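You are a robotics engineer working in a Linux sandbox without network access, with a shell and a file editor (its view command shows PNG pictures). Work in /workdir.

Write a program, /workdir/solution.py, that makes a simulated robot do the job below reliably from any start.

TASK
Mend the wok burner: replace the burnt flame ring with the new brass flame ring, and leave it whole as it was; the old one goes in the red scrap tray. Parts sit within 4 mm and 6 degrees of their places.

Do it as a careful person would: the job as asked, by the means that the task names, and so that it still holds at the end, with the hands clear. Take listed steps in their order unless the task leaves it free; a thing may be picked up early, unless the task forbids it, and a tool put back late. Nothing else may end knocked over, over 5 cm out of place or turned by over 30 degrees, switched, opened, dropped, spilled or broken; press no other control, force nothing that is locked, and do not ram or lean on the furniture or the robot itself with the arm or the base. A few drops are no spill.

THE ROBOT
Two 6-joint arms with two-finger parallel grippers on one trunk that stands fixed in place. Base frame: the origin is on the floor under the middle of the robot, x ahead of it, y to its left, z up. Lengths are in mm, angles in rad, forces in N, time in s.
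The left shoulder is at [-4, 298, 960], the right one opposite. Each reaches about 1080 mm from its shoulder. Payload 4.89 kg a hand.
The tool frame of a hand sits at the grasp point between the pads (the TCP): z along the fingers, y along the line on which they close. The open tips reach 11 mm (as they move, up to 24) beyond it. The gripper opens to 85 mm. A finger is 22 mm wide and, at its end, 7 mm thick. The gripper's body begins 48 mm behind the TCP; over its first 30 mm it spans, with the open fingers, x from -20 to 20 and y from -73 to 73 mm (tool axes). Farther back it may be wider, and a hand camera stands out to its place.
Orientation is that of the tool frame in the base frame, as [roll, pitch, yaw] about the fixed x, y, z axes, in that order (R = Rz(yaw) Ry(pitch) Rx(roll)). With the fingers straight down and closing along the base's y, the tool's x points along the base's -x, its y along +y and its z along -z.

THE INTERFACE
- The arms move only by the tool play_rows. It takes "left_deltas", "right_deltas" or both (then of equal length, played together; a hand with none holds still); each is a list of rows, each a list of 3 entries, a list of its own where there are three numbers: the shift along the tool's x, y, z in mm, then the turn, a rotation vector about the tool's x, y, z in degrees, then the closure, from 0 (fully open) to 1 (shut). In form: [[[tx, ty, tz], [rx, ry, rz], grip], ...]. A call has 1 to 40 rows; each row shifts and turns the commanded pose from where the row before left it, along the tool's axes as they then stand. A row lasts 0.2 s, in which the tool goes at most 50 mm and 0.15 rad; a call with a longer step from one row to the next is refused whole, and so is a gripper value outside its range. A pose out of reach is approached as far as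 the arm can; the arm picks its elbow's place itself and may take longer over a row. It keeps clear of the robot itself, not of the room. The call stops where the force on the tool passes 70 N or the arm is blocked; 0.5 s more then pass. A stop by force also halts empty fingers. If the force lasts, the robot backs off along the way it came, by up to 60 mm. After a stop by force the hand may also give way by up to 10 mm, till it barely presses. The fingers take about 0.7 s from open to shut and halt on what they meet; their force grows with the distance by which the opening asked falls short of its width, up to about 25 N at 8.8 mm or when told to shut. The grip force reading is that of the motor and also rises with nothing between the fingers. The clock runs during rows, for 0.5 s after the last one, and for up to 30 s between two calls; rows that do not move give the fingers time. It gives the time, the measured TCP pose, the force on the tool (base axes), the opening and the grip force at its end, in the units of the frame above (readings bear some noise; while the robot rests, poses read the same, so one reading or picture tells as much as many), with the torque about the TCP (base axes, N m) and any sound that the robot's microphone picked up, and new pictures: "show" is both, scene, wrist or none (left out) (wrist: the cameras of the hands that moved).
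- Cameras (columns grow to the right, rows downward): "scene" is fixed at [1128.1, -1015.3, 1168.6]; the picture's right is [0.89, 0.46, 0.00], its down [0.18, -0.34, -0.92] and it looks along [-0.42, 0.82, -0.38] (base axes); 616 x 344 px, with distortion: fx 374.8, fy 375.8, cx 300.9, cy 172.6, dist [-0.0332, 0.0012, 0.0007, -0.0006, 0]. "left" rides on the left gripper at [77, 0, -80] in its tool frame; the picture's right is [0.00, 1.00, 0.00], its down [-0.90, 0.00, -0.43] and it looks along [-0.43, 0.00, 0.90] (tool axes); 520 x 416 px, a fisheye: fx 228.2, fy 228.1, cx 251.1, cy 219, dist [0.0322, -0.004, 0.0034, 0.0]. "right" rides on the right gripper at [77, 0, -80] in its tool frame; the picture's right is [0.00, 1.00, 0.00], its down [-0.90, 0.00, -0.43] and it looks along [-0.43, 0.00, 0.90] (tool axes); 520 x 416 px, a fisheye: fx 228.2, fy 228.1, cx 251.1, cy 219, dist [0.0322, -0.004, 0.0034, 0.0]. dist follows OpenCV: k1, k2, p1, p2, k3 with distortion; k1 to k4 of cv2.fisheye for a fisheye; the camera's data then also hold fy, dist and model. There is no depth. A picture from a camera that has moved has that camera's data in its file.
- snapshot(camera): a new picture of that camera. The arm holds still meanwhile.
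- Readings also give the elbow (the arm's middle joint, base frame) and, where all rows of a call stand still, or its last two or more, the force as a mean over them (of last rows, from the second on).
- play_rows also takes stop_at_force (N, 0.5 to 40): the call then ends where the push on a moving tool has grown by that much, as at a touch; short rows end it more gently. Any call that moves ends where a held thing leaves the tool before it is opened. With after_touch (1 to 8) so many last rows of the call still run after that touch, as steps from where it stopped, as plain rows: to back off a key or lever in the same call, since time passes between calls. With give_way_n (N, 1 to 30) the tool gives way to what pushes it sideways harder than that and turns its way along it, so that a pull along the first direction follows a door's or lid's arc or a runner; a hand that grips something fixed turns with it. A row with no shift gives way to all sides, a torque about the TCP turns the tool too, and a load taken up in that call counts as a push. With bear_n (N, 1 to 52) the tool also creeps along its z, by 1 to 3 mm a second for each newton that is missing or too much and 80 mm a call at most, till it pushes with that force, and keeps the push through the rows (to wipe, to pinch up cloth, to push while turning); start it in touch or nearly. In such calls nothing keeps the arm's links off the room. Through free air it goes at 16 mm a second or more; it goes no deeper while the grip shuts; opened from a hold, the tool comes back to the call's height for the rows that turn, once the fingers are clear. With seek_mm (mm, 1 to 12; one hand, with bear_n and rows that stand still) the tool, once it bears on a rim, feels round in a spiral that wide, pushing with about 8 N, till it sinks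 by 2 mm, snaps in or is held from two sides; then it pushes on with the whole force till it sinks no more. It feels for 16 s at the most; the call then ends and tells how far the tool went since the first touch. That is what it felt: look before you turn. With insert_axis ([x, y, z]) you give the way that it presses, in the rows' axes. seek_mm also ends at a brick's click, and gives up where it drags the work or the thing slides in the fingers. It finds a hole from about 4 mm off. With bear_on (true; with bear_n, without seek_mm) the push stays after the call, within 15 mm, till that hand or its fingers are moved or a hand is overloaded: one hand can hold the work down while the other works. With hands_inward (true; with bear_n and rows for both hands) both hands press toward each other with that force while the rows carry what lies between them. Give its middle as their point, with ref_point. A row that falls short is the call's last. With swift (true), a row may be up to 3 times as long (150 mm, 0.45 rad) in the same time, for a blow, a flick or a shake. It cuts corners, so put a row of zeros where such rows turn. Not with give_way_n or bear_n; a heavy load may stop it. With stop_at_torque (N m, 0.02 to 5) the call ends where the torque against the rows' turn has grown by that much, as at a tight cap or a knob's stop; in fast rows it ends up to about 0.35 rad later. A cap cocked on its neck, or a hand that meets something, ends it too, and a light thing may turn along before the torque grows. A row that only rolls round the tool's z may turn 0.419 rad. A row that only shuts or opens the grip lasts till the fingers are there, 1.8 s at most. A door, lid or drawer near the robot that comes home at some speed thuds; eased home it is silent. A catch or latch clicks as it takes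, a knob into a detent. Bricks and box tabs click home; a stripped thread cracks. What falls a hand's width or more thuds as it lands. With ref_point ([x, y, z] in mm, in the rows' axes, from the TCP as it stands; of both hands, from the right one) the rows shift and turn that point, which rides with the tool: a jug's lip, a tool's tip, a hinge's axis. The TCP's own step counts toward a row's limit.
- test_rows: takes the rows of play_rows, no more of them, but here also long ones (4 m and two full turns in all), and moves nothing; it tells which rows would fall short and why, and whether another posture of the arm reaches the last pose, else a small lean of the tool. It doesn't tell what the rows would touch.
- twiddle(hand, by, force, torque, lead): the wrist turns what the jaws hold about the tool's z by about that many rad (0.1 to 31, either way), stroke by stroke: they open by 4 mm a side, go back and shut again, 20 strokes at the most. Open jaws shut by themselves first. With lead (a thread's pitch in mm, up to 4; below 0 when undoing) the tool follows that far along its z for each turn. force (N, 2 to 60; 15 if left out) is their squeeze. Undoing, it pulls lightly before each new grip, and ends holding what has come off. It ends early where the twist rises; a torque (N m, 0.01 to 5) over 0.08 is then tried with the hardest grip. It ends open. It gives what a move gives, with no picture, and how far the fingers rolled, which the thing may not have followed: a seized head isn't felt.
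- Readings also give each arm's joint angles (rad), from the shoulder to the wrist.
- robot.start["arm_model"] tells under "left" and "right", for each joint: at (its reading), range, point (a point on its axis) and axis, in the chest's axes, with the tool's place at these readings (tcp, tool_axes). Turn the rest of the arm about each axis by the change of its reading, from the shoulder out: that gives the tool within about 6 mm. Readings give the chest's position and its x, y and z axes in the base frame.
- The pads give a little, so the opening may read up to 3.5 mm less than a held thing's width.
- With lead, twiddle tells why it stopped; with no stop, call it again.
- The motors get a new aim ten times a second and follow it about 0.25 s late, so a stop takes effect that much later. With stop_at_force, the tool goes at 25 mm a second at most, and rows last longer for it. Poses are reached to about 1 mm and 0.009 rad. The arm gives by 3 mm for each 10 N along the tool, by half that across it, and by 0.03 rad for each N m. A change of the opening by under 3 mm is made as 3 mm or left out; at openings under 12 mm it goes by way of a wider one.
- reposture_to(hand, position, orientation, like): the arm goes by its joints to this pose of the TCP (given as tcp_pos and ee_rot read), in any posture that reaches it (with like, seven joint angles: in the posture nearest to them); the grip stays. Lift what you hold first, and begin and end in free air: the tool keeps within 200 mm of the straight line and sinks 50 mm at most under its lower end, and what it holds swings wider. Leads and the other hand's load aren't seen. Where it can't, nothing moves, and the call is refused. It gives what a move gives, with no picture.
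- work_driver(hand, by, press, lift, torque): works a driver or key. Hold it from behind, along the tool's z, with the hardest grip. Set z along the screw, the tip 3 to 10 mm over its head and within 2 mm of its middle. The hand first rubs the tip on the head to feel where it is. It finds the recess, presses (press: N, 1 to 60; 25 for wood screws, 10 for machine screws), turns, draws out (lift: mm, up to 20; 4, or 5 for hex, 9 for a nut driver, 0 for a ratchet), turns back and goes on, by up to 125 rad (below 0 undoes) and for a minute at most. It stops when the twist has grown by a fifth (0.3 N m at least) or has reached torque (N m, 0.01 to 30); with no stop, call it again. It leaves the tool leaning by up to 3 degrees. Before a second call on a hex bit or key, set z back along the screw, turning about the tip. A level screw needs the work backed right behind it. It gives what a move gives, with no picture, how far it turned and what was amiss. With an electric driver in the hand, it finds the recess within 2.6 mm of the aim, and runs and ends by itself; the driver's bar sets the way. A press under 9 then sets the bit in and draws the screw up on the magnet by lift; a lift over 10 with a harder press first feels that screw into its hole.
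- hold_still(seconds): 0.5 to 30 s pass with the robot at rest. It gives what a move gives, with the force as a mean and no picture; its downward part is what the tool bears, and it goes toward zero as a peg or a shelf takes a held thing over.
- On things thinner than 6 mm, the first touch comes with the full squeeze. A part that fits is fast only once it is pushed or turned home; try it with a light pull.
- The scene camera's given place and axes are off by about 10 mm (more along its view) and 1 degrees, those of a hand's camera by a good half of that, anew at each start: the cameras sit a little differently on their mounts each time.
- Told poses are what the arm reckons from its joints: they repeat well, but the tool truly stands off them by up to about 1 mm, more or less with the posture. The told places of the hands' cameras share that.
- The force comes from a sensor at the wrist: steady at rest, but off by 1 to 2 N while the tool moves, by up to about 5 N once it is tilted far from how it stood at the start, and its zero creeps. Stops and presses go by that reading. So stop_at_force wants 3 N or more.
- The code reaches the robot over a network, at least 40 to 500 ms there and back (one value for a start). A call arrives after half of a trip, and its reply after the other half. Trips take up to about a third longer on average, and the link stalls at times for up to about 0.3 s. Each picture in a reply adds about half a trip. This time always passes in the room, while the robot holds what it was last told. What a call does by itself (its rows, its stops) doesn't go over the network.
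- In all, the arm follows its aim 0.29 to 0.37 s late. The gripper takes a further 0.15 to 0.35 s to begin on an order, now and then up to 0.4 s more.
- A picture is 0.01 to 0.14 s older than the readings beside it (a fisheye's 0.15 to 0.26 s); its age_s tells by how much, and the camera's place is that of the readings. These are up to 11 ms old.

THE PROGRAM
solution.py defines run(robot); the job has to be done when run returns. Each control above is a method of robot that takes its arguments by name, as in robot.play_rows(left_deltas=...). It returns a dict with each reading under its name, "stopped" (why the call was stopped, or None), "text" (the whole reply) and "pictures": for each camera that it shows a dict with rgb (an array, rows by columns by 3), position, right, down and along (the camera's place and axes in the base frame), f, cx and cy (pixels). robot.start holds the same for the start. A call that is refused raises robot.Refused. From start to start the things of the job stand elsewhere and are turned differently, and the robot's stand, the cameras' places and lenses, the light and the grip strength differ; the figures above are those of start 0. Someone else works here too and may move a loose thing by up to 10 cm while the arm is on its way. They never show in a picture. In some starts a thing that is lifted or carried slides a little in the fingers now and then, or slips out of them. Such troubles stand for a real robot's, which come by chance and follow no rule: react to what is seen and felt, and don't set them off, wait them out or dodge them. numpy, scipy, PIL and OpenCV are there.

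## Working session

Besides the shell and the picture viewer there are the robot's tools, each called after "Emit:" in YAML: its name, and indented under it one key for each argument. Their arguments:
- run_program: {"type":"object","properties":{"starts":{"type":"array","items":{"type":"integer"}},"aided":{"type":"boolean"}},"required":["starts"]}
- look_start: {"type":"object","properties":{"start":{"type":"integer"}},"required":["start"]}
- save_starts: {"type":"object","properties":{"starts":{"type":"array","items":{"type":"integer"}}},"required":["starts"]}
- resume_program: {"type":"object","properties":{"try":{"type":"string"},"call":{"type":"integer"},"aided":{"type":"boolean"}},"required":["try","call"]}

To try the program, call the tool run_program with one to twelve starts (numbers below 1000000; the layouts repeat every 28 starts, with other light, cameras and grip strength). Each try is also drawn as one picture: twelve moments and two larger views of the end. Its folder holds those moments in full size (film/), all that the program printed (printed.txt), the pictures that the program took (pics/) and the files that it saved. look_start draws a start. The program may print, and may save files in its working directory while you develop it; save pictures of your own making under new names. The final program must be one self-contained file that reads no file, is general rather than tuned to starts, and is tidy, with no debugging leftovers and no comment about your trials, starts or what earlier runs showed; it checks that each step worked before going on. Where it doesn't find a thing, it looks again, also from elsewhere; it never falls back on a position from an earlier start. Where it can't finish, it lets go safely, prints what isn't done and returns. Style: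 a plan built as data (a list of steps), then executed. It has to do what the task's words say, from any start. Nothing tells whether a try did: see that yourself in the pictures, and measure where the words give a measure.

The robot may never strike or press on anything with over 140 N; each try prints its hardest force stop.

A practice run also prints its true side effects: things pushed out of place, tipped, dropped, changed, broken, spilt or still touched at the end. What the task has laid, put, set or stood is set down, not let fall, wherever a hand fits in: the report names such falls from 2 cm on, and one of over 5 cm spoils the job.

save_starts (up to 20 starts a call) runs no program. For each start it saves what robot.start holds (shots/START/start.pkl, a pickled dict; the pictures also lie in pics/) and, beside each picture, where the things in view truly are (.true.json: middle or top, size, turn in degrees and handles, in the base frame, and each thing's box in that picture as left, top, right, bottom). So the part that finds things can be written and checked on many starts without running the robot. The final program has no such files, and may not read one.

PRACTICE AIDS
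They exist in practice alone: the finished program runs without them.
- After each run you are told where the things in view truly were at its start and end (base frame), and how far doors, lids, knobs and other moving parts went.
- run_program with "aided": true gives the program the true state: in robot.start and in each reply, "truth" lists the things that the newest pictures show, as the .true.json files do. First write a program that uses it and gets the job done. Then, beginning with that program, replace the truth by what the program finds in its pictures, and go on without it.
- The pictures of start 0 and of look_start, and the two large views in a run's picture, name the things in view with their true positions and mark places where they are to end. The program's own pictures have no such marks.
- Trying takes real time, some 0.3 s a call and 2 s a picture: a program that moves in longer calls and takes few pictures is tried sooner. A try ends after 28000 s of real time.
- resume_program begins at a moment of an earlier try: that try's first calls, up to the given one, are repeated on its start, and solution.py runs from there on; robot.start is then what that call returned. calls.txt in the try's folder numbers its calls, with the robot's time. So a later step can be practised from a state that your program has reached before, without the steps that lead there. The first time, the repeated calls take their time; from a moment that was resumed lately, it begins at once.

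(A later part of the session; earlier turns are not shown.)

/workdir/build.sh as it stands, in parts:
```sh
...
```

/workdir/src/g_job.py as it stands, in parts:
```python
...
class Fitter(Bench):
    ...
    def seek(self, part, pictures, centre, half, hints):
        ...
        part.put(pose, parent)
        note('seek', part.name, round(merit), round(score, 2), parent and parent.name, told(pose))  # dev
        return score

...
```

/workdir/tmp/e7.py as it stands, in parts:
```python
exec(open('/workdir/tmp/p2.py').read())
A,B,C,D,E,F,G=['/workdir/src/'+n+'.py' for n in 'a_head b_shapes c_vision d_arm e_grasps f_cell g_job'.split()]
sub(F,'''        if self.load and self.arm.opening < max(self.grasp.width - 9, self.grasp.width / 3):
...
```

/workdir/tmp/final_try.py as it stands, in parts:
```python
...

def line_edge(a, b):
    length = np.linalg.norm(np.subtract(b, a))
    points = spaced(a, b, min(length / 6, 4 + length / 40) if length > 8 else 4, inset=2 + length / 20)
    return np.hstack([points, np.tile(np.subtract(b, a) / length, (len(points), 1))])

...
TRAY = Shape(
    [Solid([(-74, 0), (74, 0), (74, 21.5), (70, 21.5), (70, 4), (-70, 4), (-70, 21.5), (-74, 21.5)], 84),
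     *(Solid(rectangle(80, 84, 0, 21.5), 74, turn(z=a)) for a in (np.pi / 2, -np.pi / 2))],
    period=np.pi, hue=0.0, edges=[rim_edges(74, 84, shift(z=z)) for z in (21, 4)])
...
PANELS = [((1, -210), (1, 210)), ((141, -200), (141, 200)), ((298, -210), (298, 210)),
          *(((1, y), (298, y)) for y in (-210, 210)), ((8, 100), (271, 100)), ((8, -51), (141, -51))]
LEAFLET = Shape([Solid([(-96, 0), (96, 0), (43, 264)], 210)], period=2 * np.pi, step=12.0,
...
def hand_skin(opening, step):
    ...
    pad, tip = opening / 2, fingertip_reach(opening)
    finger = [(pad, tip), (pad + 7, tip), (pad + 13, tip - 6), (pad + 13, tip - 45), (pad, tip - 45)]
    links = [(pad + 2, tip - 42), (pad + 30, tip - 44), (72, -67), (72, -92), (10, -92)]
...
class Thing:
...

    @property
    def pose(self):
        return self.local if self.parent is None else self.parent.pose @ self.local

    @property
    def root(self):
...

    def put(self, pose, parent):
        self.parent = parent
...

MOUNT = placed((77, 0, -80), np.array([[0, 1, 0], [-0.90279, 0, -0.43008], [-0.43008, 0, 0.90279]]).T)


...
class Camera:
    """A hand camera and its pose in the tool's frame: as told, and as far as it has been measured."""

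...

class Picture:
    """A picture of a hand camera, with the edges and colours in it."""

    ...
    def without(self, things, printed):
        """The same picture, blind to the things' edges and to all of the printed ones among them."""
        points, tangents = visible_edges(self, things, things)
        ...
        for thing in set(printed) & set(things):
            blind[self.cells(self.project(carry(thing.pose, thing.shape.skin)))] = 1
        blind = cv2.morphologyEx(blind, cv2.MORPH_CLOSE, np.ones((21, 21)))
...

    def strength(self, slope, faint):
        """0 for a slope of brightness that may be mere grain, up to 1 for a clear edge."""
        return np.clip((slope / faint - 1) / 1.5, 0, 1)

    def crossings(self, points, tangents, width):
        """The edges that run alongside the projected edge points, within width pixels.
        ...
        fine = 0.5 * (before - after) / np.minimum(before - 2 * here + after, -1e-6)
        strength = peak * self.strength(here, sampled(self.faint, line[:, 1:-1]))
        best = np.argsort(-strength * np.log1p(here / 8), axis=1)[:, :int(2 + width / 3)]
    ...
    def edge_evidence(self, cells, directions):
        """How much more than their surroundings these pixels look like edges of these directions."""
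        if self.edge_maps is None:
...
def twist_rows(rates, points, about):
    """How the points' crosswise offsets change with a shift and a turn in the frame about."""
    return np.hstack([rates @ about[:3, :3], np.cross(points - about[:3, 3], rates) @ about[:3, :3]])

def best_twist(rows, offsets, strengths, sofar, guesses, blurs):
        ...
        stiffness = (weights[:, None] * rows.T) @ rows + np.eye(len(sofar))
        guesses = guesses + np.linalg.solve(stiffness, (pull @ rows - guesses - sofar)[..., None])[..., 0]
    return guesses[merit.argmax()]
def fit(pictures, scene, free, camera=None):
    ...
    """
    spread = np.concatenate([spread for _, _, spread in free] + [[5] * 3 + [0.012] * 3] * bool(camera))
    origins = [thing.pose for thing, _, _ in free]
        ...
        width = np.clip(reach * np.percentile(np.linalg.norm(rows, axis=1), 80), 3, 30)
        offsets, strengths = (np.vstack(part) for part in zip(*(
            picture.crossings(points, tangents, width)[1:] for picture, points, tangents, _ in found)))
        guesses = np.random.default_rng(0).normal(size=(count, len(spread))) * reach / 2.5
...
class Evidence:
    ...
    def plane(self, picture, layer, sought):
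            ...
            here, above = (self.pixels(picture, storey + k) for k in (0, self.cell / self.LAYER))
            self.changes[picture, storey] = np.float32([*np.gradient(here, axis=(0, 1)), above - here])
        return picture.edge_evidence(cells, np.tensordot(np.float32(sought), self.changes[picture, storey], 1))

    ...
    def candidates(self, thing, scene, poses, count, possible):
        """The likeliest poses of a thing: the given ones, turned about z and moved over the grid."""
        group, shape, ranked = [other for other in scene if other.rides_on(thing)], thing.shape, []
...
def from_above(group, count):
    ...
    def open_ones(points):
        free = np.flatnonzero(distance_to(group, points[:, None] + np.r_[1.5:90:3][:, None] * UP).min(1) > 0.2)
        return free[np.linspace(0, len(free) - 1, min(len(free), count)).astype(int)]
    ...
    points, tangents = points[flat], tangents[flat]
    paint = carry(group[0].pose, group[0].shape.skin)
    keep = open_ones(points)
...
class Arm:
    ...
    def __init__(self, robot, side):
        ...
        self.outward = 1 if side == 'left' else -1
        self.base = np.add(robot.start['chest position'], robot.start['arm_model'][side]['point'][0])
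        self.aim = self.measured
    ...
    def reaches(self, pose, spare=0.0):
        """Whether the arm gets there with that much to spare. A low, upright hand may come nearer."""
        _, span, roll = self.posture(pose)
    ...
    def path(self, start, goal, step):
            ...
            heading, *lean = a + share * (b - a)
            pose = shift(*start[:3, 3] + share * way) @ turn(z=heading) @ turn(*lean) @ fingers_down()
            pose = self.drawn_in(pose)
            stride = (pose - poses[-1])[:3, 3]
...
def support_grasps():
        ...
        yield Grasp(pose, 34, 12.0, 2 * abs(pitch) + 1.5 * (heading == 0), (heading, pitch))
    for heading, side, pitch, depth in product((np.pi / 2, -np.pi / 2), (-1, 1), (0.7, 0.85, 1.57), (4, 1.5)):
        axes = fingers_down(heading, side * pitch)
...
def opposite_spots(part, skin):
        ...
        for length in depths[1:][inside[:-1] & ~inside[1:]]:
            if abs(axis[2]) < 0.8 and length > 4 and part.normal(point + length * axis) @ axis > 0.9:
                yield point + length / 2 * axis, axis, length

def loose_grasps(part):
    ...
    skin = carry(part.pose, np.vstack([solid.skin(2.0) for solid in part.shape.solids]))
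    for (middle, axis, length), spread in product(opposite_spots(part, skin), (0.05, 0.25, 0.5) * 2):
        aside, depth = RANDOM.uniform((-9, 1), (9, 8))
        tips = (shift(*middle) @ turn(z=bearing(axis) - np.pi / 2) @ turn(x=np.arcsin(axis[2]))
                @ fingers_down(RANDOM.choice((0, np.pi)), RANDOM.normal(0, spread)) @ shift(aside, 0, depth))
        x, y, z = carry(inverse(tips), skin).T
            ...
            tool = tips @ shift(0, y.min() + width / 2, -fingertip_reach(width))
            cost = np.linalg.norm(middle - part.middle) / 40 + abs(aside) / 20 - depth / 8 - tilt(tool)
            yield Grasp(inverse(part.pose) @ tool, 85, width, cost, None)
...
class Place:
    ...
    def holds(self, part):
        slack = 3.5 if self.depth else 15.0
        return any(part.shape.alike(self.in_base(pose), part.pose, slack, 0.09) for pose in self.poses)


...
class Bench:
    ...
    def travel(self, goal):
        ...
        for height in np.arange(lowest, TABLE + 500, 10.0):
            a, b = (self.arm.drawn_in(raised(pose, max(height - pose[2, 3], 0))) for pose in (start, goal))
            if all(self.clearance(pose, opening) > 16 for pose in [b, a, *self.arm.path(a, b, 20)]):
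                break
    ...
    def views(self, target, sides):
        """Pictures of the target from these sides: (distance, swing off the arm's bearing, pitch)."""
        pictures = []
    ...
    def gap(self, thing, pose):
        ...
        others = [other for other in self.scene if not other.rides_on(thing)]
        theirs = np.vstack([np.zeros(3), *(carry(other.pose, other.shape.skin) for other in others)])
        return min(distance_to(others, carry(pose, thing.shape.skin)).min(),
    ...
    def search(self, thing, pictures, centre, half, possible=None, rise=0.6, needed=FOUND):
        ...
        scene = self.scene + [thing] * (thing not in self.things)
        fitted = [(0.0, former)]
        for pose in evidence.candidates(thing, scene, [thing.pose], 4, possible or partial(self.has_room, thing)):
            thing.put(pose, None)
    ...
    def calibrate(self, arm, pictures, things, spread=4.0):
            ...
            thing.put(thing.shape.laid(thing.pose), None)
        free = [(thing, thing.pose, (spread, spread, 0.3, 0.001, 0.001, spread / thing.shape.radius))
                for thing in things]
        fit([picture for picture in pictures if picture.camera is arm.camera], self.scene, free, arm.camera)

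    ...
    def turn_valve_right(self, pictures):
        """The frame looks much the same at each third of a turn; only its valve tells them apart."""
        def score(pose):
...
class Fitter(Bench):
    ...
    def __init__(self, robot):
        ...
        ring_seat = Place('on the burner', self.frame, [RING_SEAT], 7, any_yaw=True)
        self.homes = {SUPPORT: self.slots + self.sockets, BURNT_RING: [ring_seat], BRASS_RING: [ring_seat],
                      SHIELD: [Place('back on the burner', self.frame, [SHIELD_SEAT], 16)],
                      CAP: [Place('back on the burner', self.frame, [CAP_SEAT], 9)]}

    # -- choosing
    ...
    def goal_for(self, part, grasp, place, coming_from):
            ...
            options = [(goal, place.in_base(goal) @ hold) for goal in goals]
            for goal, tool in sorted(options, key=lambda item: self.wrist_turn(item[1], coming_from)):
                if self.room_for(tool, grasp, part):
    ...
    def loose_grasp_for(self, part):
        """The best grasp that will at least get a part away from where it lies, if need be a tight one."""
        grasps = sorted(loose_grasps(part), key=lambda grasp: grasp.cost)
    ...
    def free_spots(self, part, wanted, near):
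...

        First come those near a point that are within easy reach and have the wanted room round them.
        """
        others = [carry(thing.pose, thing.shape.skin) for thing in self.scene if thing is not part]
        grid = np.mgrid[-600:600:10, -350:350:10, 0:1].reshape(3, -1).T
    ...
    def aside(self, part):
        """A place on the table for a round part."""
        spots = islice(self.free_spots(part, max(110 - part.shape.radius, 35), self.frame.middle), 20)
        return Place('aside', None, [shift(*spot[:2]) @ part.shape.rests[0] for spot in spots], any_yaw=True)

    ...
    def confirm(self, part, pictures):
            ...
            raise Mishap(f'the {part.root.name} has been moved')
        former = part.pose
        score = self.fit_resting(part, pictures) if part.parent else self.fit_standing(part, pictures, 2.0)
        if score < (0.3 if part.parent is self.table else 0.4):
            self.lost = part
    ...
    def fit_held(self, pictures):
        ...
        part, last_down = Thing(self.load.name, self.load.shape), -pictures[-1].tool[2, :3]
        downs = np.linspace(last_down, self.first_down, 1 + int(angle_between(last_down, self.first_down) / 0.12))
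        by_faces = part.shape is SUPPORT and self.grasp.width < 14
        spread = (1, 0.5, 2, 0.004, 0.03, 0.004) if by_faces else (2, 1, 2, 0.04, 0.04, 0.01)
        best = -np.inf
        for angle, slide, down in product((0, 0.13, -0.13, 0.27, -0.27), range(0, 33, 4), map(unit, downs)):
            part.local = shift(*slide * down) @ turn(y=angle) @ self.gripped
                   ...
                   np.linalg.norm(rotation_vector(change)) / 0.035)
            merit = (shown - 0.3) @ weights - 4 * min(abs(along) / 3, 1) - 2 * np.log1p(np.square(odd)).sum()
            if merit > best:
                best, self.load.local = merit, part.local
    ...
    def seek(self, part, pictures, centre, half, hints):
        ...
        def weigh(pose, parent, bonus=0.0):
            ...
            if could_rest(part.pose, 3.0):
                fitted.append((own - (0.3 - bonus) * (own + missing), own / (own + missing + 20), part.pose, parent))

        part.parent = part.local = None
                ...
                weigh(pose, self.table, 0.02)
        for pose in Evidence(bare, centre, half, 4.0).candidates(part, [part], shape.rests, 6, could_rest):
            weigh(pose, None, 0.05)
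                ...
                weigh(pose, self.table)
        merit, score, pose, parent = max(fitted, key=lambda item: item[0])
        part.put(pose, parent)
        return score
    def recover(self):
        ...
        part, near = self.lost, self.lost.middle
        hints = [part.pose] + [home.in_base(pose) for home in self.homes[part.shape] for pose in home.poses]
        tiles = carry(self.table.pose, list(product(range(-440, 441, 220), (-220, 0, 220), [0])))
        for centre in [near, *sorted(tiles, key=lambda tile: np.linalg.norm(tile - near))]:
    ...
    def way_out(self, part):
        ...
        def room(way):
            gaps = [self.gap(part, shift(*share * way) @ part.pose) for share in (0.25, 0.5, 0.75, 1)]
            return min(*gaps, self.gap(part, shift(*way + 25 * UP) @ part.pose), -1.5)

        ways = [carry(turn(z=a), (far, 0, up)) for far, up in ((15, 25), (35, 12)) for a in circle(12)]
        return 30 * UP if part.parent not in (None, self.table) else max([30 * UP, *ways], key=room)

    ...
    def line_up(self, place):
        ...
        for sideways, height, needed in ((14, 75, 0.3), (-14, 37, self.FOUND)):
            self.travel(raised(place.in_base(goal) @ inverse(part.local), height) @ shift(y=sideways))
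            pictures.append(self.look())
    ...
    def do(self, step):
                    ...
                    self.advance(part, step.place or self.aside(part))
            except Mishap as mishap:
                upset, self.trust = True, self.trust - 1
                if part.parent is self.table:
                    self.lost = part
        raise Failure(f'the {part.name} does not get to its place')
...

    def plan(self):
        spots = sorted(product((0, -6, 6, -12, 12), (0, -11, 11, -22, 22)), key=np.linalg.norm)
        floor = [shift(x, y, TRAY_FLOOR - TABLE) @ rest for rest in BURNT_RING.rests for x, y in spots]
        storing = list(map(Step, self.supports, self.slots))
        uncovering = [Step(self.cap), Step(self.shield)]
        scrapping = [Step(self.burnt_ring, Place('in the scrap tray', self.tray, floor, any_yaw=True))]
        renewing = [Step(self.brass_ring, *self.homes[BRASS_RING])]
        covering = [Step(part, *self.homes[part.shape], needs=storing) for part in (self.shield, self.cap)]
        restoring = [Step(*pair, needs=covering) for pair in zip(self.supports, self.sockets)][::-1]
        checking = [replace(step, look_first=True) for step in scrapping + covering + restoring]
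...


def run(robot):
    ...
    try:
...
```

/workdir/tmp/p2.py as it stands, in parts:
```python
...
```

```bash
cd /workdir; cat > tmp/unused.py <<'E'
import ast,re,sys,collections
src=open(sys.argv[1]).read(); t=ast.parse(src)
loads=collections.Counter(); 
for n in ast.walk(t):
    if isinstance(n,ast.Name) and isinstance(n.ctx,ast.Load): loads[n.id]+=1
    if isinstance(n,ast.Attribute) and isinstance(n.ctx,ast.Load): loads[n.attr]+=1
for n in ast.walk(t):
    if isinstance(n,(ast.FunctionDef,ast.ClassDef)) and not loads[n.name] and not n.name.startswith('__'): print('unused def',n.name)
    if isinstance(n,(ast.Import,ast.ImportFrom)):
        for a in n.names:
            if not loads[a.asname or a.name]: print('unused import',a.name)
    if isinstance(n,ast.Attribute) and isinstance(n.ctx,ast.Store) and not loads[n.attr]: print('unused attr',n.attr,n.lineno)
    if isinstance(n,ast.Name) and isinstance(n.ctx,ast.Store) and not loads[n.id] and n.id!='_': print('unused name',n.id,n.lineno)
    if isinstance(n,ast.FunctionDef):
        l={m.id for m in ast.walk(n) if isinstance(m,ast.Name) and isinstance(m.ctx,ast.Load)}
        s={m.id for m in ast.walk(n) if isinstance(m,ast.Name) and isinstance(m.ctx,ast.Store)}|{a.arg for a in n.args.args}
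        for x in s-l-{'_'}: print('unused local',n.name,x)
import builtins
defined={n.name for n in ast.walk(t) if isinstance(n,(ast.FunctionDef,ast.ClassDef))}|{n.id for n in ast.walk(t) if isinstance(n,ast.Name) and isinstance(n.ctx,ast.Store)}|{n.arg for n in ast.walk(t) if isinstance(n,ast.arg)}|{(a.asname or a.name) for n in ast.walk(t) if isinstance(n,(ast.Import,ast.ImportFrom)) for a in n.names}|{n.name for n in ast.walk(t) if isinstance(n,ast.ExceptHandler)}
print('undefined',{n.id for n in ast.walk(t) if isinstance(n,ast.Name)}-defined-set(dir(builtins)))
for n in ast.walk(t):
    if isinstance(n,ast.ExceptHandler) and n.name and not any(isinstance(m,ast.Name) and m.id==n.name for m in ast.walk(n)): print('unused except name',n.name,n.lineno)
E
python tmp/unused.py tmp/final_try.py; cat tools/notes.py tools/rec.py tmp/seekdump.py
```

```text
unused def run
unused local strength self
unused local confirm former
unused local seek merit
undefined set()
unused except name mishap 1694

def told(pose):
    if pose is None: return None
    return '<%.1f %.1f %.1f|%.1f %.1f %.1f>' % (*pose[:3, 3], *np.degrees(rotation_vector(pose)))
NOTES = None
def note(*a):
    print('[%d]' % REC.n if globals().get('REC') else '', *[np.round(x, 1) if isinstance(x, np.ndarray) else round(x, 2) if isinstance(x, float) else x for x in a], flush=True, file=NOTES)
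np.set_printoptions(legacy='1.25', suppress=True)


import pickle as _pickle, time as _time, traceback as _tb
_run = run
class _Rec:
    def __init__(self, robot):
        self._r = robot; self.start = robot.start; self.Refused = robot.Refused
        self._f = open('log.pkl', 'wb'); self._put(('start', {}, robot.start)); self.n = 0; self.last = None
    def _put(self, x):
        _pickle.dump(x, self._f); self._f.flush()
    def __getattr__(self, name):
        def call(**k):
            r = getattr(self._r, name)(**k); self.n += 1
            if name == 'snapshot': self.last = r
            self._put((name, k, r))
            if r.get('stopped') and 'as was asked' not in r['stopped'] or 'out of reach' in r['text']:
                note('%s STOP %s' % (r.get('time_s'), [l[:170] for l in r['text'].split('\n') if not l.startswith(('left_', 'right_', 'chest', 'time', 'right joints', 'left joints'))]))
            return r
        return call
def run(robot):
    global REC, NOTES
    NOTES = open('notes.txt', 'w')
    t = _time.time(); c = _time.process_time(); REC = _Rec(robot)
    try:
        _run(REC)
    except Exception:
        print(_tb.format_exc())
    print('real %.0f cpu %.0f calls %d' % (_time.time() - t, _time.process_time() - c, REC.n))

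SEEKS = [0]
_seek = Fitter.seek
def seek(self, part, pictures, centre, half, hints):
    SEEKS[0] += 1
    last = REC.last
    truth = [t for t in last.get('truth', []) if t['name'] in part.name and np.linalg.norm(np.subtract(t['centre'], centre)[:2]) < half * 1.5] if last else None
    D = dict(part=part.name, centre=centre, half=half, hints=hints, mount=self.arm.camera.mount, side=self.arm.side, pics=[p.data for p in pictures], truth=truth,
             things={t.name: (t.parent and t.parent.name, t.local) for t in self.things + [self.table]})
    score = _seek(self, part, pictures, centre, half, hints)
    D['result'] = part.pose; D['score'] = score
    _pickle.dump(D, open('seek%02d.pkl' % SEEKS[0], 'wb'))
    note('   found', part.middle, round(np.degrees(tilt(part.pose))), 'truth', [(t['centre'], t['tilt']) for t in truth or []])
    return score
Fitter.seek = seek
```

```bash
cd /workdir; cat > tmp/e_tidy.py <<'E'
import sys; sys.path.insert(0,'tmp')
from p2 import sub, between
B,C,D,E,F,G=['src/%s.py'%n for n in 'b_shapes c_vision d_arm e_grasps f_cell g_job'.split()]

# ---- shapes
sub(B,"""    points = spaced(a, b, min(length / 6, 4 + length / 40) if length > 8 else 4, inset=2 + length / 20)
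""","""    step = min(length / 6, 4 + length / 40) if length > 8 else 4
    points = spaced(a, b, step, inset=2 + length / 20)
""")
sub(B,"""def line_edge(a, b):
""",'''def line_edge(a, b):
    """The straight edge from a to b, in rows like those of Solid.edges."""
''')
sub(B,"""(-70, 4), (-70, 21.5), (-74, 21.5)], 84),""","""(-70, 4), (-70, 21.5),
            (-74, 21.5)], 84),""")
sub(B,"""          *(((1, y), (298, y)) for y in (-210, 210)), ((8, 100), (271, 100)), ((8, -51), (141, -51))]""",
"""          ((1, -210), (298, -210)), ((1, 210), (298, 210)), ((8, 100), (271, 100)),
          ((8, -51), (141, -51))]""")
sub(B,"""    finger = [(pad, tip), (pad + 7, tip), (pad + 13, tip - 6), (pad + 13, tip - 45), (pad, tip - 45)]""",
"""    finger = np.add((pad, tip), [(0, 0), (7, 0), (13, -6), (13, -45), (0, -45)])""")

# ---- sight
sub(C,"""MOUNT = placed((77, 0, -80), np.array([[0, 1, 0], [-0.90279, 0, -0.43008], [-0.43008, 0, 0.90279]]).T)""",
"""MOUNT = placed((77, 0, -80),
               np.transpose([(0, 1, 0), (-0.90279, 0, -0.43008), (-0.43008, 0, 0.90279)]))""")
sub(C,"A hand camera and its pose in the tool's frame: as told, and as far as it has been measured.","A hand camera and its pose in the tool's frame, both as told and as measured.")
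sub(C,"The same picture, blind to the things' edges and to all of the printed ones among them.","The same picture, blind to the things' edges and to the whole of the printed things.")
sub(C,"How much more than their surroundings these pixels look like edges of these directions.","How much these pixels stand out as edges of these directions.")
sub(C,'''    def strength(self, slope, faint):
        """0 for a slope of brightness that may be mere grain, up to 1 for a clear edge."""
        return np.clip((slope / faint - 1) / 1.5, 0, 1)

''','')
sub(C,'''class Picture:
''','''def edge_strength(slope, faint):
    """0 for a slope of brightness that may be mere grain, up to 1 for a clear edge."""
    return np.clip((slope / faint - 1) / 1.5, 0, 1)


class Picture:
''')
sub(C,"self.strength(","edge_strength(",2)
sub(C,"""    return np.hstack([rates @ about[:3, :3], np.cross(points - about[:3, 3], rates) @ about[:3, :3]])""",
"""    origin, axes = about[:3, 3], about[:3, :3]
    return np.hstack([rates @ axes, np.cross(points - origin, rates) @ axes])""")
sub(C,"""        guesses = guesses + np.linalg.solve(stiffness, (pull @ rows - guesses - sofar)[..., None])[..., 0]""",
"""        push = pull @ rows - guesses - sofar
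        guesses = guesses + np.linalg.solve(stiffness, push[..., None])[..., 0]""")
sub(C,"""    spread = np.concatenate([spread for _, _, spread in free] + [[5] * 3 + [0.012] * 3] * bool(camera))""",
"""    spread = np.concatenate([spread for _, _, spread in free] + [Camera.SPREAD] * bool(camera))""")
sub(C,'''both as told and as measured."""

''','''both as told and as measured."""

    SPREAD = (5, 5, 5, 0.012, 0.012, 0.012)

''')
sub(C,"""        offsets, strengths = (np.vstack(part) for part in zip(*(
            picture.crossings(points, tangents, width)[1:] for picture, points, tangents, _ in found)))""",
"""        beside = [picture.crossings(*edges, width)[1:] for picture, *edges, _ in found]
        offsets, strengths = map(np.vstack, zip(*beside))""")
sub(C,"""            self.changes[picture, storey] = np.float32([*np.gradient(here, axis=(0, 1)), above - here])
        return picture.edge_evidence(cells, np.tensordot(np.float32(sought), self.changes[picture, storey], 1))""",
"""            sideways = np.gradient(here, axis=(0, 1))
            self.changes[picture, storey] = np.float32([*sideways, above - here])
        directions = np.tensordot(np.float32(sought), self.changes[picture, storey], 1)
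        return picture.edge_evidence(cells, directions)""")
sub(C,"The likeliest poses of a thing: the given ones, turned about z and moved over the grid.","The likeliest of the thing's given poses, turned about z and moved over the grid.")
sub(C,"""        free = np.flatnonzero(distance_to(group, points[:, None] + np.r_[1.5:90:3][:, None] * UP).min(1) > 0.2)""",
"""        rays = points[:, None] + np.r_[1.5:90:3][:, None] * UP
        free = np.flatnonzero(distance_to(group, rays).min(1) > 0.2)""")

# ---- arm
sub(D,"""        self.base = np.add(robot.start['chest position'], robot.start['arm_model'][side]['point'][0])""",
"""        shoulder = robot.start['arm_model'][side]['point'][0]
        self.base = np.add(robot.start['chest position'], shoulder)""")
sub(D,"Whether the arm gets there with that much to spare. A low, upright hand may come nearer.","Whether the arm gets there with that to spare. A low, upright hand may come nearer.")
sub(D,"""            pose = shift(*start[:3, 3] + share * way) @ turn(z=heading) @ turn(*lean) @ fingers_down()
            pose = self.drawn_in(pose)""",
"""            axes = turn(z=heading) @ turn(*lean) @ fingers_down()
            pose = self.drawn_in(shift(*start[:3, 3] + share * way) @ axes)""")

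# ---- grasps
sub(E,"""    for heading, side, pitch, depth in product((np.pi / 2, -np.pi / 2), (-1, 1), (0.7, 0.85, 1.57), (4, 1.5)):""",
"""    headings, pitches = (np.pi / 2, -np.pi / 2), (0.7, 0.85, 1.57)
    for heading, side, pitch, depth in product(headings, (-1, 1), pitches, (4, 1.5)):""")
sub(E,"""            if abs(axis[2]) < 0.8 and length > 4 and part.normal(point + length * axis) @ axis > 0.9:
                yield point + length / 2 * axis, axis, length""",
"""            end = point + length * axis
            if abs(axis[2]) < 0.8 and length > 4 and part.normal(end) @ axis > 0.9:
                yield (point + end) / 2, axis, length""")
sub(E,"""    for (middle, axis, length), spread in product(opposite_spots(part, skin), (0.05, 0.25, 0.5) * 2):""",
"""    pinches = opposite_spots(part, skin)
    for (middle, axis, length), spread in product(pinches, (0.05, 0.25, 0.5) * 2):""")
sub(E,"""        tips = (shift(*middle) @ turn(z=bearing(axis) - np.pi / 2) @ turn(x=np.arcsin(axis[2]))
                @ fingers_down(RANDOM.choice((0, np.pi)), RANDOM.normal(0, spread)) @ shift(aside, 0, depth))""",
"""        heading, pitch = RANDOM.choice((0, np.pi)), RANDOM.normal(0, spread)
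        tips = (shift(*middle) @ turn(z=bearing(axis) - np.pi / 2) @ turn(x=np.arcsin(axis[2]))
                @ fingers_down(heading, pitch) @ shift(aside, 0, depth))""")
sub(E,"""            cost = np.linalg.norm(middle - part.middle) / 40 + abs(aside) / 20 - depth / 8 - tilt(tool)""",
"""            lever = np.linalg.norm(middle - part.middle)
            cost = lever / 40 + abs(aside) / 20 - depth / 8 - tilt(tool)""")
sub(E,"""        return any(part.shape.alike(self.in_base(pose), part.pose, slack, 0.09) for pose in self.poses)""",
"""        return any(part.shape.alike(self.in_base(pose), part.pose, slack, 0.09)
                   for pose in self.poses)""")

# ---- bench
sub(F,"""            a, b = (self.arm.drawn_in(raised(pose, max(height - pose[2, 3], 0))) for pose in (start, goal))""",
"""            a, b = (self.arm.drawn_in(raised(pose, max(height - pose[2, 3], 0)))
                    for pose in (start, goal))""")
sub(F,"Pictures of the target from these sides: (distance, swing off the arm's bearing, pitch).","Pictures of the target from these sides: (distance, swing round it, pitch).")
sub(F,"""        theirs = np.vstack([np.zeros(3), *(carry(other.pose, other.shape.skin) for other in others)])""",
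"""        theirs = np.vstack([np.zeros(3), *(other.skin for other in others)])""")
sub(B,"""    def put(self, pose, parent):""","""    @property
    def skin(self):
        return carry(self.pose, self.shape.skin)

    def put(self, pose, parent):""")
sub(C,"self.project(carry(thing.pose, thing.shape.skin))","self.project(thing.skin)")
sub(C,"carry(group[0].pose, group[0].shape.skin)","group[0].skin")
sub(G,"[carry(thing.pose, thing.shape.skin) for thing","[thing.skin for thing")
sub(F,"""        fitted = [(0.0, former)]
        for pose in evidence.candidates(thing, scene, [thing.pose], 4, possible or partial(self.has_room, thing)):""",
"""        fitted, possible = [(0.0, former)], possible or partial(self.has_room, thing)
        for pose in evidence.candidates(thing, scene, [thing.pose], 4, possible):""")
sub(F,"""        free = [(thing, thing.pose, (spread, spread, 0.3, 0.001, 0.001, spread / thing.shape.radius))
                for thing in things]
        fit([picture for picture in pictures if picture.camera is arm.camera], self.scene, free, arm.camera)""",
"""        level = spread, spread, 0.3, 0.001, 0.001
        free = [(thing, thing.pose, (*level, spread / thing.shape.radius)) for thing in things]
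        own = [picture for picture in pictures if picture.camera is arm.camera]
        fit(own, self.scene, free, arm.camera)""")
sub(F,"The frame looks much the same at each third of a turn; only its valve tells them apart.","The frame looks much the same at each third of a turn, but for its valve.")

# ---- job
sub(G,"""        self.homes = {SUPPORT: self.slots + self.sockets, BURNT_RING: [ring_seat], BRASS_RING: [ring_seat],
""","""        self.homes = {SUPPORT: self.slots + self.sockets,
                      BURNT_RING: [ring_seat],
                      BRASS_RING: [ring_seat],
""")
sub(G,"""            for goal, tool in sorted(options, key=lambda item: self.wrist_turn(item[1], coming_from)):""",
"""            options.sort(key=lambda option: self.wrist_turn(option[1], coming_from))
            for goal, tool in options:""")
sub(G,"The best grasp that will at least get a part away from where it lies, if need be a tight one.","The best grasp that at least gets a part away from where it lies, however tight.")
sub(G,"First come those near a point that are within easy reach and have the wanted room round them.","First come those near a point that are within easy reach and have the wanted room.")
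sub(G,"""        spots = islice(self.free_spots(part, max(110 - part.shape.radius, 35), self.frame.middle), 20)
        return Place('aside', None, [shift(*spot[:2]) @ part.shape.rests[0] for spot in spots], any_yaw=True)""",
"""        spots = self.free_spots(part, max(110 - part.shape.radius, 35), self.frame.middle)
        poses = [shift(*spot[:2]) @ part.shape.rests[0] for spot in islice(spots, 20)]
        return Place('aside', None, poses, any_yaw=True)""")
sub(G,"""        former = part.pose
        score = self.fit_resting(part, pictures) if part.parent else self.fit_standing(part, pictures, 2.0)
""","""        former = part.pose  # dev
        if part.parent is None:
            score = self.fit_standing(part, pictures, 2.0)
        else:
            score = self.fit_resting(part, pictures)
""")
sub(G,"""        downs = np.linspace(last_down, self.first_down, 1 + int(angle_between(last_down, self.first_down) / 0.12))
""","""        count = 1 + int(angle_between(last_down, self.first_down) / 0.12)
        downs = map(unit, np.linspace(last_down, self.first_down, count))
""")
sub(G,"range(0, 33, 4), map(unit, downs)):","range(0, 33, 4), downs):")
sub(G,"""            merit = (shown - 0.3) @ weights - 4 * min(abs(along) / 3, 1) - 2 * np.log1p(np.square(odd)).sum()
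""","""            doubt = 4 * min(abs(along) / 3, 1) + 2 * np.log1p(np.square(odd)).sum()
            merit = (shown - 0.3) @ weights - doubt
""")
sub(G,"""                fitted.append((own - (0.3 - bonus) * (own + missing), own / (own + missing + 20), part.pose, parent))
""","""                total = own + missing
                fitted.append((own - (0.3 - bonus) * total, own / (total + 20), part.pose, parent))
""")
sub(G,"""        for pose in Evidence(bare, centre, half, 4.0).candidates(part, [part], shape.rests, 6, could_rest):""",
"""        evidence = Evidence(bare, centre, half, 4.0)
        for pose in evidence.candidates(part, [part], shape.rests, 6, could_rest):""")
sub(G,"""        merit, score, pose, parent = max(fitted, key=lambda item: item[0])
""","""        _, score, pose, parent = max(fitted, key=lambda item: item[0])
""")
sub(G,"note('seek', part.name, round(merit),","note('seek', part.name, round(_),")
sub(G,"""        hints = [part.pose] + [home.in_base(pose) for home in self.homes[part.shape] for pose in home.poses]
""","""        homes = [home.in_base(pose) for home in self.homes[part.shape] for pose in home.poses]
        hints = [part.pose, *homes]
""")
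sub(G,"""            gaps = [self.gap(part, shift(*share * way) @ part.pose) for share in (0.25, 0.5, 0.75, 1)]
            return min(*gaps, self.gap(part, shift(*way + 25 * UP) @ part.pose), -1.5)

        ways = [carry(turn(z=a), (far, 0, up)) for far, up in ((15, 25), (35, 12)) for a in circle(12)]
        return 30 * UP if part.parent not in (None, self.table) else max([30 * UP, *ways], key=room)""",
"""            stages = [*np.outer((0.25, 0.5, 0.75, 1), way), way + 25 * UP]
            return min(-1.5, *(self.gap(part, shift(*stage) @ part.pose) for stage in stages))

        if part.parent not in (None, self.table):
            return 30 * UP
        slants = product(((15, 0, 25), (35, 0, 12)), circle(12))
        return max([30 * UP, *(carry(turn(z=a), way) for way, a in slants)], key=room)""")
sub(G,"""            self.travel(raised(place.in_base(goal) @ inverse(part.local), height) @ shift(y=sideways))""",
"""            tool = place.in_base(goal) @ inverse(part.local)
            self.travel(raised(tool, height) @ shift(y=sideways))""")
sub(G,"""            except Mishap as mishap:
                note('MISHAP', mishap)  # dev
""","""            except Mishap as mishap:
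                note('MISHAP', mishap)  # dev
                print(f'Trying again, as {mishap}.')
""")
between(G,"    def plan(self):","\n\ndef run(robot)",'''    def plan(self):
        """The steps of the job, in their order."""
        spots = sorted(product((0, -6, 6, -12, 12), (0, -11, 11, -22, 22)), key=np.linalg.norm)
        floor = [shift(x, y, TRAY_FLOOR - TABLE) @ rest
                 for rest in BURNT_RING.rests for x, y in spots]
        in_tray = Place('in the scrap tray', self.tray, floor, any_yaw=True)
        covers = self.shield, self.cap

        storing = [Step(support, slot) for support, slot in zip(self.supports, self.slots)]
        uncovering = [Step(cover) for cover in reversed(covers)]
        scrapping = [Step(self.burnt_ring, in_tray)]
        renewing = [Step(self.brass_ring, *self.homes[BRASS_RING])]
        covering = [Step(cover, *self.homes[cover.shape], needs=storing) for cover in covers]
        restoring = [Step(support, socket, needs=covering)
                     for support, socket in zip(self.supports, self.sockets)][::-1]
        checking = [replace(step, look_first=True) for step in scrapping + covering + restoring]
        return (storing + uncovering + scrapping + renewing + covering + restoring + checking)
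'''.replace("return (storing + uncovering + scrapping + renewing + covering + restoring + checking)","return storing + uncovering + scrapping + renewing + covering + restoring + checking"))
E
python tmp/e_tidy.py && cat src/*.py | grep -v '# dev$' > tmp/final_try.py; awk 'length > 100 {print FNR": "length": "$0}' tmp/final_try.py; python tmp/unused.py tmp/final_try.py; grep -n -B3 -A3 -- '^# -----' tmp/final_try.py | cut -c1-80; ./build.sh tmp/seekdump.py
```

```text
unused def run
undefined set()
28-    """Something went otherwise than planned; the step can be tried again."""
29-
30-
31:# ---------------------------------------------------------------- poses
32-
33-def shift(x=0.0, y=0.0, z=0.0):
34-    pose = np.eye(4)
--
99-    return turn(z=heading) @ turn(y=np.pi - pitch)
100-
101-
102:# ---------------------------------------------------------------- shapes
103-
104-def rectangle(a0, a1, b0, b1):
105-    return [(a0, b0), (a1, b0), (a1, b1), (a0, b1)]
--
372-    return nearest
373-
374-
375:# ---------------------------------------------------------------- sight
376-
377-MOUNT = placed((77, 0, -80),
378-               np.transpose([(0, 1, 0), (-0.90279, 0, -0.43008), (-0.43008, 
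--
737-    keep = open_ones(points)
738-    return points[keep], tangents[keep], paint[open_ones(paint)[::3]]
739-
740:# ---------------------------------------------------------------- the arm
741-
742-class Arm:
743-    """One arm: what it can reach, and its moves in terms of poses of the to
--
867-
868-
869-
870:# ---------------------------------------------------------------- grasps, p
871-
872-@dataclass(eq=False)
873-class Grasp:
--
1018-        return f'{verb} the {self.part.name} {self.place.name if self.place
1019-
1020-
1021:# ---------------------------------------------------------------- the work
1022-
1023-class Bench:
1024-    """What is known of the table, and how to look at it and move over it."
--
1314-        self.frame.local = max([self.frame.pose @ turn(z=a) for a in circle
1315-
1316-
1317:# ---------------------------------------------------------------- handling
1318-
1319-class Fitter(Bench):
1320-    """Takes parts up and puts them in their places."""
1855 solution.py
```

```bash
cd /workdir; python - <<'E'
import glob
for f in sorted(glob.glob('src/*.py')):
    s=open(f).read().strip('\n')+'\n'
    if not f.endswith('a_head.py'): s='\n\n'+s
    open(f,'w').write(s)
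E
cat src/*.py | grep -v '# dev$' > tmp/final_try.py; grep -n -B3 -A2 -- '^# -----' tmp/final_try.py | cut -c1-60 | grep -c '^[0-9]*-$'; ./build.sh tmp/seekdump.py
```

```text
21
1855 solution.py
```

Emit:
run_program:
  starts: [28,29,30,31,32,33,34,35]

```text
start 28: the program ran to its end; ended at 618 s after 307 calls; force stops 0; side effects: none; picture: runs/032_start28/film.png
truly, at the start (base frame, mm): wok burner frame middle [836.0, -240.0, 782.0], turned -60.0 degrees; wind shield middle [844.0, -236.0, 821.0], turned -60.0 degrees; brass flame ring middle [568.0, -92.0, 751.0], turned 34.0 degrees; burner cap middle [844.0, -236.0, 826.0], turned -60.0 degrees; pan support middle [917.0, -194.0, 840.0], turned 30.0 degrees; pan support middle [771.0, -193.0, 840.0], turned 150.0 degrees; pan support middle [843.0, -321.0, 840.0], turned -90.0 degrees; burnt flame ring middle [844.0, -236.0, 811.0], turned -60.0 degrees; red scrap tray top [1030.0, -440.0, 744.0], turned -41.0 degrees; slotted block middle [700.0, 7.0, 753.0], turned -45.0 degrees
truly, at the end (base frame, mm): wok burner frame middle [836.0, -240.0, 782.0], turned -60.0 degrees; wind shield middle [844.0, -236.0, 821.0], turned -62.0 degrees; brass flame ring middle [845.0, -235.0, 811.0], turned 33.0 degrees; burner cap middle [844.0, -236.0, 826.0], turned -60.0 degrees; pan support middle [918.0, -194.0, 840.0], turned 29.0 degrees; pan support middle [771.0, -193.0, 840.0], turned 150.0 degrees; pan support middle [844.0, -321.0, 840.0], turned -90.0 degrees; burnt flame ring middle [1032.0, -441.0, 755.0], turned -58.0 degrees; red scrap tray top [1030.0, -440.0, 744.0], turned -41.0 degrees; leaflet middle [989.0, 83.0, 873.0], turned -51.0 degrees; red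 scrap tray middle [1030.0, -440.0, 751.0], turned -41.0 degrees; slotted block middle [700.0, 7.0, 753.0], turned -45.0 degrees
real 831 cpu 45 calls 307

start 29: the program ran to its end; ended at 677 s after 312 calls; force stops 0; side effects: none; picture: runs/032_start29/film.png
truly, at the start (base frame, mm): wok burner frame middle [801.0, 315.0, 782.0], turned 13.0 degrees; wind shield middle [799.0, 324.0, 821.0], turned 13.0 degrees; brass flame ring middle [530.0, 220.0, 751.0], turned 142.0 degrees; burner cap middle [799.0, 324.0, 826.0], turned 13.0 degrees; pan support middle [780.0, 406.0, 840.0], turned 103.0 degrees; pan support middle [738.0, 266.0, 840.0], turned -137.0 degrees; pan support middle [880.0, 299.0, 840.0], turned -17.0 degrees; burnt flame ring middle [799.0, 324.0, 811.0], turned 13.0 degrees; red scrap tray top [1102.0, 272.0, 744.0], turned -38.0 degrees; slotted block middle [540.0, 400.0, 753.0], turned 0.0 degrees
truly, at the end (base frame, mm): wok burner frame middle [801.0, 315.0, 782.0], turned 13.0 degrees; wind shield middle [800.0, 324.0, 821.0], turned 15.0 degrees; brass flame ring middle [799.0, 324.0, 811.0], turned 140.0 degrees; burner cap middle [799.0, 324.0, 826.0], turned 11.0 degrees; pan support middle [781.0, 406.0, 840.0], turned 103.0 degrees; pan support middle [738.0, 266.0, 840.0], turned -136.0 degrees; pan support middle [881.0, 300.0, 840.0], turned -17.0 degrees; burnt flame ring middle [1094.0, 278.0, 755.0], turned 5.0 degrees; red scrap tray top [1102.0, 272.0, 744.0], turned -38.0 degrees; leaflet middle [794.0, 655.0, 873.0], turned -14.0 degrees; slotted block middle [540.0, 400.0, 753.0], turned 0.0 degrees; red scrap tray middle [1102.0, 272.0, 751.0], turned -38.0 degrees
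real 857 cpu 46 calls 312

start 30: the program ran to its end; ended at 661 s after 311 calls; force stops 0; side effects: none; picture: runs/032_start30/film.png
truly, at the start (base frame, mm): wok burner frame middle [858.0, -231.0, 782.0], turned -34.0 degrees; wind shield middle [863.0, -223.0, 821.0], turned -34.0 degrees; brass flame ring middle [617.0, -133.0, 751.0], turned 160.0 degrees; burner cap middle [863.0, -223.0, 826.0], turned -34.0 degrees; pan support middle [911.0, -154.0, 840.0], turned 56.0 degrees; pan support middle [779.0, -217.0, 840.0], turned 176.0 degrees; pan support middle [900.0, -299.0, 840.0], turned -64.0 degrees; burnt flame ring middle [863.0, -223.0, 811.0], turned -34.0 degrees; red scrap tray top [1041.0, -444.0, 744.0], turned -26.0 degrees; slotted block middle [700.0, 7.0, 753.0], turned -45.0 degrees
truly, at the end (base frame, mm): wok burner frame middle [858.0, -231.0, 782.0], turned -34.0 degrees; wind shield middle [864.0, -223.0, 821.0], turned -33.0 degrees; brass flame ring middle [864.0, -223.0, 811.0], turned 155.0 degrees; burner cap middle [863.0, -223.0, 826.0], turned -34.0 degrees; pan support middle [911.0, -153.0, 840.0], turned 55.0 degrees; pan support middle [779.0, -217.0, 840.0], turned 176.0 degrees; pan support middle [900.0, -300.0, 840.0], turned -64.0 degrees; burnt flame ring middle [1040.0, -444.0, 755.0], turned -41.0 degrees; red scrap tray top [1041.0, -444.0, 744.0], turned -26.0 degrees; leaflet middle [1089.0, 5.0, 873.0], turned -51.0 degrees; slotted block middle [700.0, 7.0, 753.0], turned -45.0 degrees; red scrap tray middle [1041.0, -444.0, 751.0], turned -26.0 degrees
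real 899 cpu 44 calls 311

start 31: the program ran to its end; ended at 621 s after 319 calls; force stops 0; side effects: none; picture: runs/032_start31/film.png
truly, at the start (base frame, mm): wok burner frame middle [801.0, 242.0, 782.0], turned 13.0 degrees; wind shield middle [799.0, 251.0, 821.0], turned 13.0 degrees; brass flame ring middle [506.0, 175.0, 751.0], turned -119.0 degrees; burner cap middle [799.0, 251.0, 826.0], turned 13.0 degrees; pan support middle [781.0, 333.0, 840.0], turned 103.0 degrees; pan support middle [737.0, 194.0, 840.0], turned -137.0 degrees; pan support middle [880.0, 226.0, 840.0], turned -17.0 degrees; burnt flame ring middle [799.0, 251.0, 811.0], turned 13.0 degrees; red scrap tray top [1100.0, 292.0, 744.0], turned -10.0 degrees; leaflet middle [787.0, 591.0, 873.0], turned 16.0 degrees; slotted block middle [540.0, 350.0, 753.0], turned 0.0 degrees
truly, at the end (base frame, mm): wok burner frame middle [801.0, 242.0, 782.0], turned 13.0 degrees; wind shield middle [799.0, 251.0, 821.0], turned 13.0 degrees; brass flame ring middle [799.0, 251.0, 811.0], turned -122.0 degrees; burner cap middle [798.0, 251.0, 826.0], turned 12.0 degrees; pan support middle [781.0, 333.0, 840.0], turned 102.0 degrees; pan support middle [737.0, 194.0, 840.0], turned -138.0 degrees; pan support middle [880.0, 226.0, 840.0], turned -18.0 degrees; burnt flame ring middle [1101.0, 292.0, 755.0], turned 20.0 degrees; leaflet middle [787.0, 591.0, 873.0], turned 16.0 degrees; slotted block middle [540.0, 350.0, 753.0], turned 0.0 degrees; red scrap tray middle [1100.0, 292.0, 751.0], turned -10.0 degrees
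real 825 cpu 48 calls 319

start 32: the program ran to its end; ended at 651 s after 329 calls; force stops 0; side effects: none; picture: runs/032_start32/film.png
truly, at the start (base frame, mm): wok burner frame middle [812.0, 325.0, 782.0], turned 11.0 degrees; wind shield middle [810.0, 334.0, 821.0], turned 11.0 degrees; brass flame ring middle [555.0, 260.0, 751.0], turned 22.0 degrees; burner cap middle [810.0, 334.0, 826.0], turned 11.0 degrees; pan support middle [793.0, 416.0, 840.0], turned 101.0 degrees; pan support middle [746.0, 278.0, 840.0], turned -139.0 degrees; pan support middle [890.0, 307.0, 840.0], turned -19.0 degrees; burnt flame ring middle [810.0, 334.0, 811.0], turned 11.0 degrees; red scrap tray top [1098.0, 266.0, 744.0], turned -24.0 degrees; slotted block middle [540.0, 400.0, 753.0], turned 0.0 degrees
truly, at the end (base frame, mm): wok burner frame middle [812.0, 325.0, 782.0], turned 11.0 degrees; wind shield middle [809.0, 333.0, 821.0], turned 13.0 degrees; brass flame ring middle [809.0, 334.0, 811.0], turned 18.0 degrees; burner cap middle [810.0, 334.0, 826.0], turned 11.0 degrees; pan support middle [793.0, 417.0, 840.0], turned 101.0 degrees; pan support middle [747.0, 278.0, 840.0], turned -138.0 degrees; pan support middle [891.0, 307.0, 840.0], turned -18.0 degrees; burnt flame ring middle [1098.0, 267.0, 755.0], turned 20.0 degrees; red scrap tray top [1098.0, 266.0, 744.0], turned -24.0 degrees; leaflet middle [919.0, 617.0, 873.0], turned 0.0 degrees; slotted block middle [540.0, 400.0, 753.0], turned 0.0 degrees; red scrap tray middle [1098.0, 266.0, 751.0], turned -24.0 degrees
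Trying again, as the burnt flame ring has slipped.
real 916 cpu 70 calls 329

start 33: the program ran to its end; ended at 652 s after 333 calls; force stops 0; side effects: none; picture: runs/032_start33/film.png
truly, at the start (base frame, mm): wok burner frame middle [759.0, -361.0, 782.0], turned -35.0 degrees; wind shield middle [764.0, -354.0, 821.0], turned -35.0 degrees; brass flame ring middle [490.0, -271.0, 751.0], turned 133.0 degrees; burner cap middle [764.0, -354.0, 826.0], turned -35.0 degrees; pan support middle [812.0, -285.0, 840.0], turned 55.0 degrees; pan support middle [680.0, -347.0, 840.0], turned 175.0 degrees; pan support middle [801.0, -430.0, 840.0], turned -65.0 degrees; burnt flame ring middle [764.0, -354.0, 811.0], turned -35.0 degrees; red scrap tray top [963.0, -601.0, 744.0], turned -42.0 degrees; slotted block middle [629.0, -134.0, 753.0], turned -45.0 degrees
truly, at the end (base frame, mm): wok burner frame middle [759.0, -361.0, 782.0], turned -35.0 degrees; wind shield middle [763.0, -355.0, 821.0], turned -35.0 degrees; brass flame ring middle [764.0, -354.0, 811.0], turned 130.0 degrees; burner cap middle [765.0, -354.0, 826.0], turned -36.0 degrees; pan support middle [812.0, -285.0, 840.0], turned 55.0 degrees; pan support middle [681.0, -348.0, 840.0], turned 176.0 degrees; pan support middle [801.0, -431.0, 840.0], turned -65.0 degrees; burnt flame ring middle [964.0, -600.0, 755.0], turned -27.0 degrees; red scrap tray top [963.0, -601.0, 744.0], turned -42.0 degrees; leaflet middle [1056.0, -215.0, 873.0], turned -57.0 degrees; slotted block middle [629.0, -134.0, 753.0], turned -45.0 degrees; red scrap tray middle [963.0, -601.0, 751.0], turned -42.0 degrees
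Trying again, as the brass flame ring is not where it should be.
real 909 cpu 50 calls 333

start 34: the program ran to its end; ended at 664 s after 306 calls; force stops 0; side effects: none; picture: runs/032_start34/film.png
truly, at the start (base frame, mm): wok burner frame middle [784.0, -341.0, 782.0], turned -47.0 degrees; wind shield middle [790.0, -334.0, 821.0], turned -47.0 degrees; brass flame ring middle [506.0, -227.0, 751.0], turned 176.0 degrees; burner cap middle [790.0, -334.0, 826.0], turned -47.0 degrees; pan support middle [852.0, -277.0, 840.0], turned 43.0 degrees; pan support middle [709.0, -310.0, 840.0], turned 163.0 degrees; pan support middle [809.0, -417.0, 840.0], turned -77.0 degrees; burnt flame ring middle [790.0, -334.0, 811.0], turned -47.0 degrees; red scrap tray top [968.0, -530.0, 744.0], turned -13.0 degrees; slotted block middle [629.0, -134.0, 753.0], turned -45.0 degrees
truly, at the end (base frame, mm): wok burner frame middle [784.0, -341.0, 782.0], turned -47.0 degrees; wind shield middle [790.0, -333.0, 821.0], turned -47.0 degrees; brass flame ring middle [790.0, -334.0, 811.0], turned 175.0 degrees; burner cap middle [790.0, -334.0, 826.0], turned -47.0 degrees; pan support middle [852.0, -277.0, 840.0], turned 43.0 degrees; pan support middle [709.0, -309.0, 840.0], turned 163.0 degrees; pan support middle [810.0, -417.0, 840.0], turned -77.0 degrees; burnt flame ring middle [968.0, -529.0, 755.0], turned -43.0 degrees; red scrap tray top [968.0, -530.0, 744.0], turned -13.0 degrees; leaflet middle [1026.0, -187.0, 873.0], turned -51.0 degrees; red scrap tray middle [968.0, -530.0, 751.0], turned -13.0 degrees; slotted block middle [629.0, -134.0, 753.0], turned -45.0 degrees
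real 836 cpu 42 calls 306

start 35: the program ran to its end; ended at 665 s after 303 calls; force stops 0; side effects: none; picture: runs/032_start35/film.png
truly, at the start (base frame, mm): wok burner frame middle [767.0, -361.0, 782.0], turned -54.0 degrees; wind shield middle [774.0, -356.0, 821.0], turned -54.0 degrees; brass flame ring middle [498.0, -254.0, 751.0], turned 85.0 degrees; burner cap middle [774.0, -356.0, 826.0], turned -54.0 degrees; pan support middle [842.0, -305.0, 840.0], turned 36.0 degrees; pan support middle [697.0, -322.0, 840.0], turned 156.0 degrees; pan support middle [784.0, -440.0, 840.0], turned -84.0 degrees; burnt flame ring middle [774.0, -356.0, 811.0], turned -54.0 degrees; red scrap tray top [904.0, -606.0, 744.0], turned -29.0 degrees; slotted block middle [629.0, -134.0, 753.0], turned -45.0 degrees
truly, at the end (base frame, mm): wok burner frame middle [767.0, -361.0, 782.0], turned -54.0 degrees; wind shield middle [775.0, -354.0, 821.0], turned -56.0 degrees; brass flame ring middle [775.0, -356.0, 811.0], turned 92.0 degrees; burner cap middle [774.0, -356.0, 826.0], turned -54.0 degrees; pan support middle [843.0, -305.0, 840.0], turned 37.0 degrees; pan support middle [696.0, -322.0, 840.0], turned 157.0 degrees; pan support middle [784.0, -440.0, 840.0], turned -84.0 degrees; burnt flame ring middle [906.0, -606.0, 755.0], turned -57.0 degrees; red scrap tray top [904.0, -606.0, 744.0], turned -29.0 degrees; leaflet middle [979.0, -151.0, 873.0], turned -45.0 degrees; red scrap tray middle [904.0, -606.0, 751.0], turned -29.0 degrees; slotted block middle [630.0, -134.0, 753.0], turned -45.0 degrees
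real 850 cpu 39 calls 303
```

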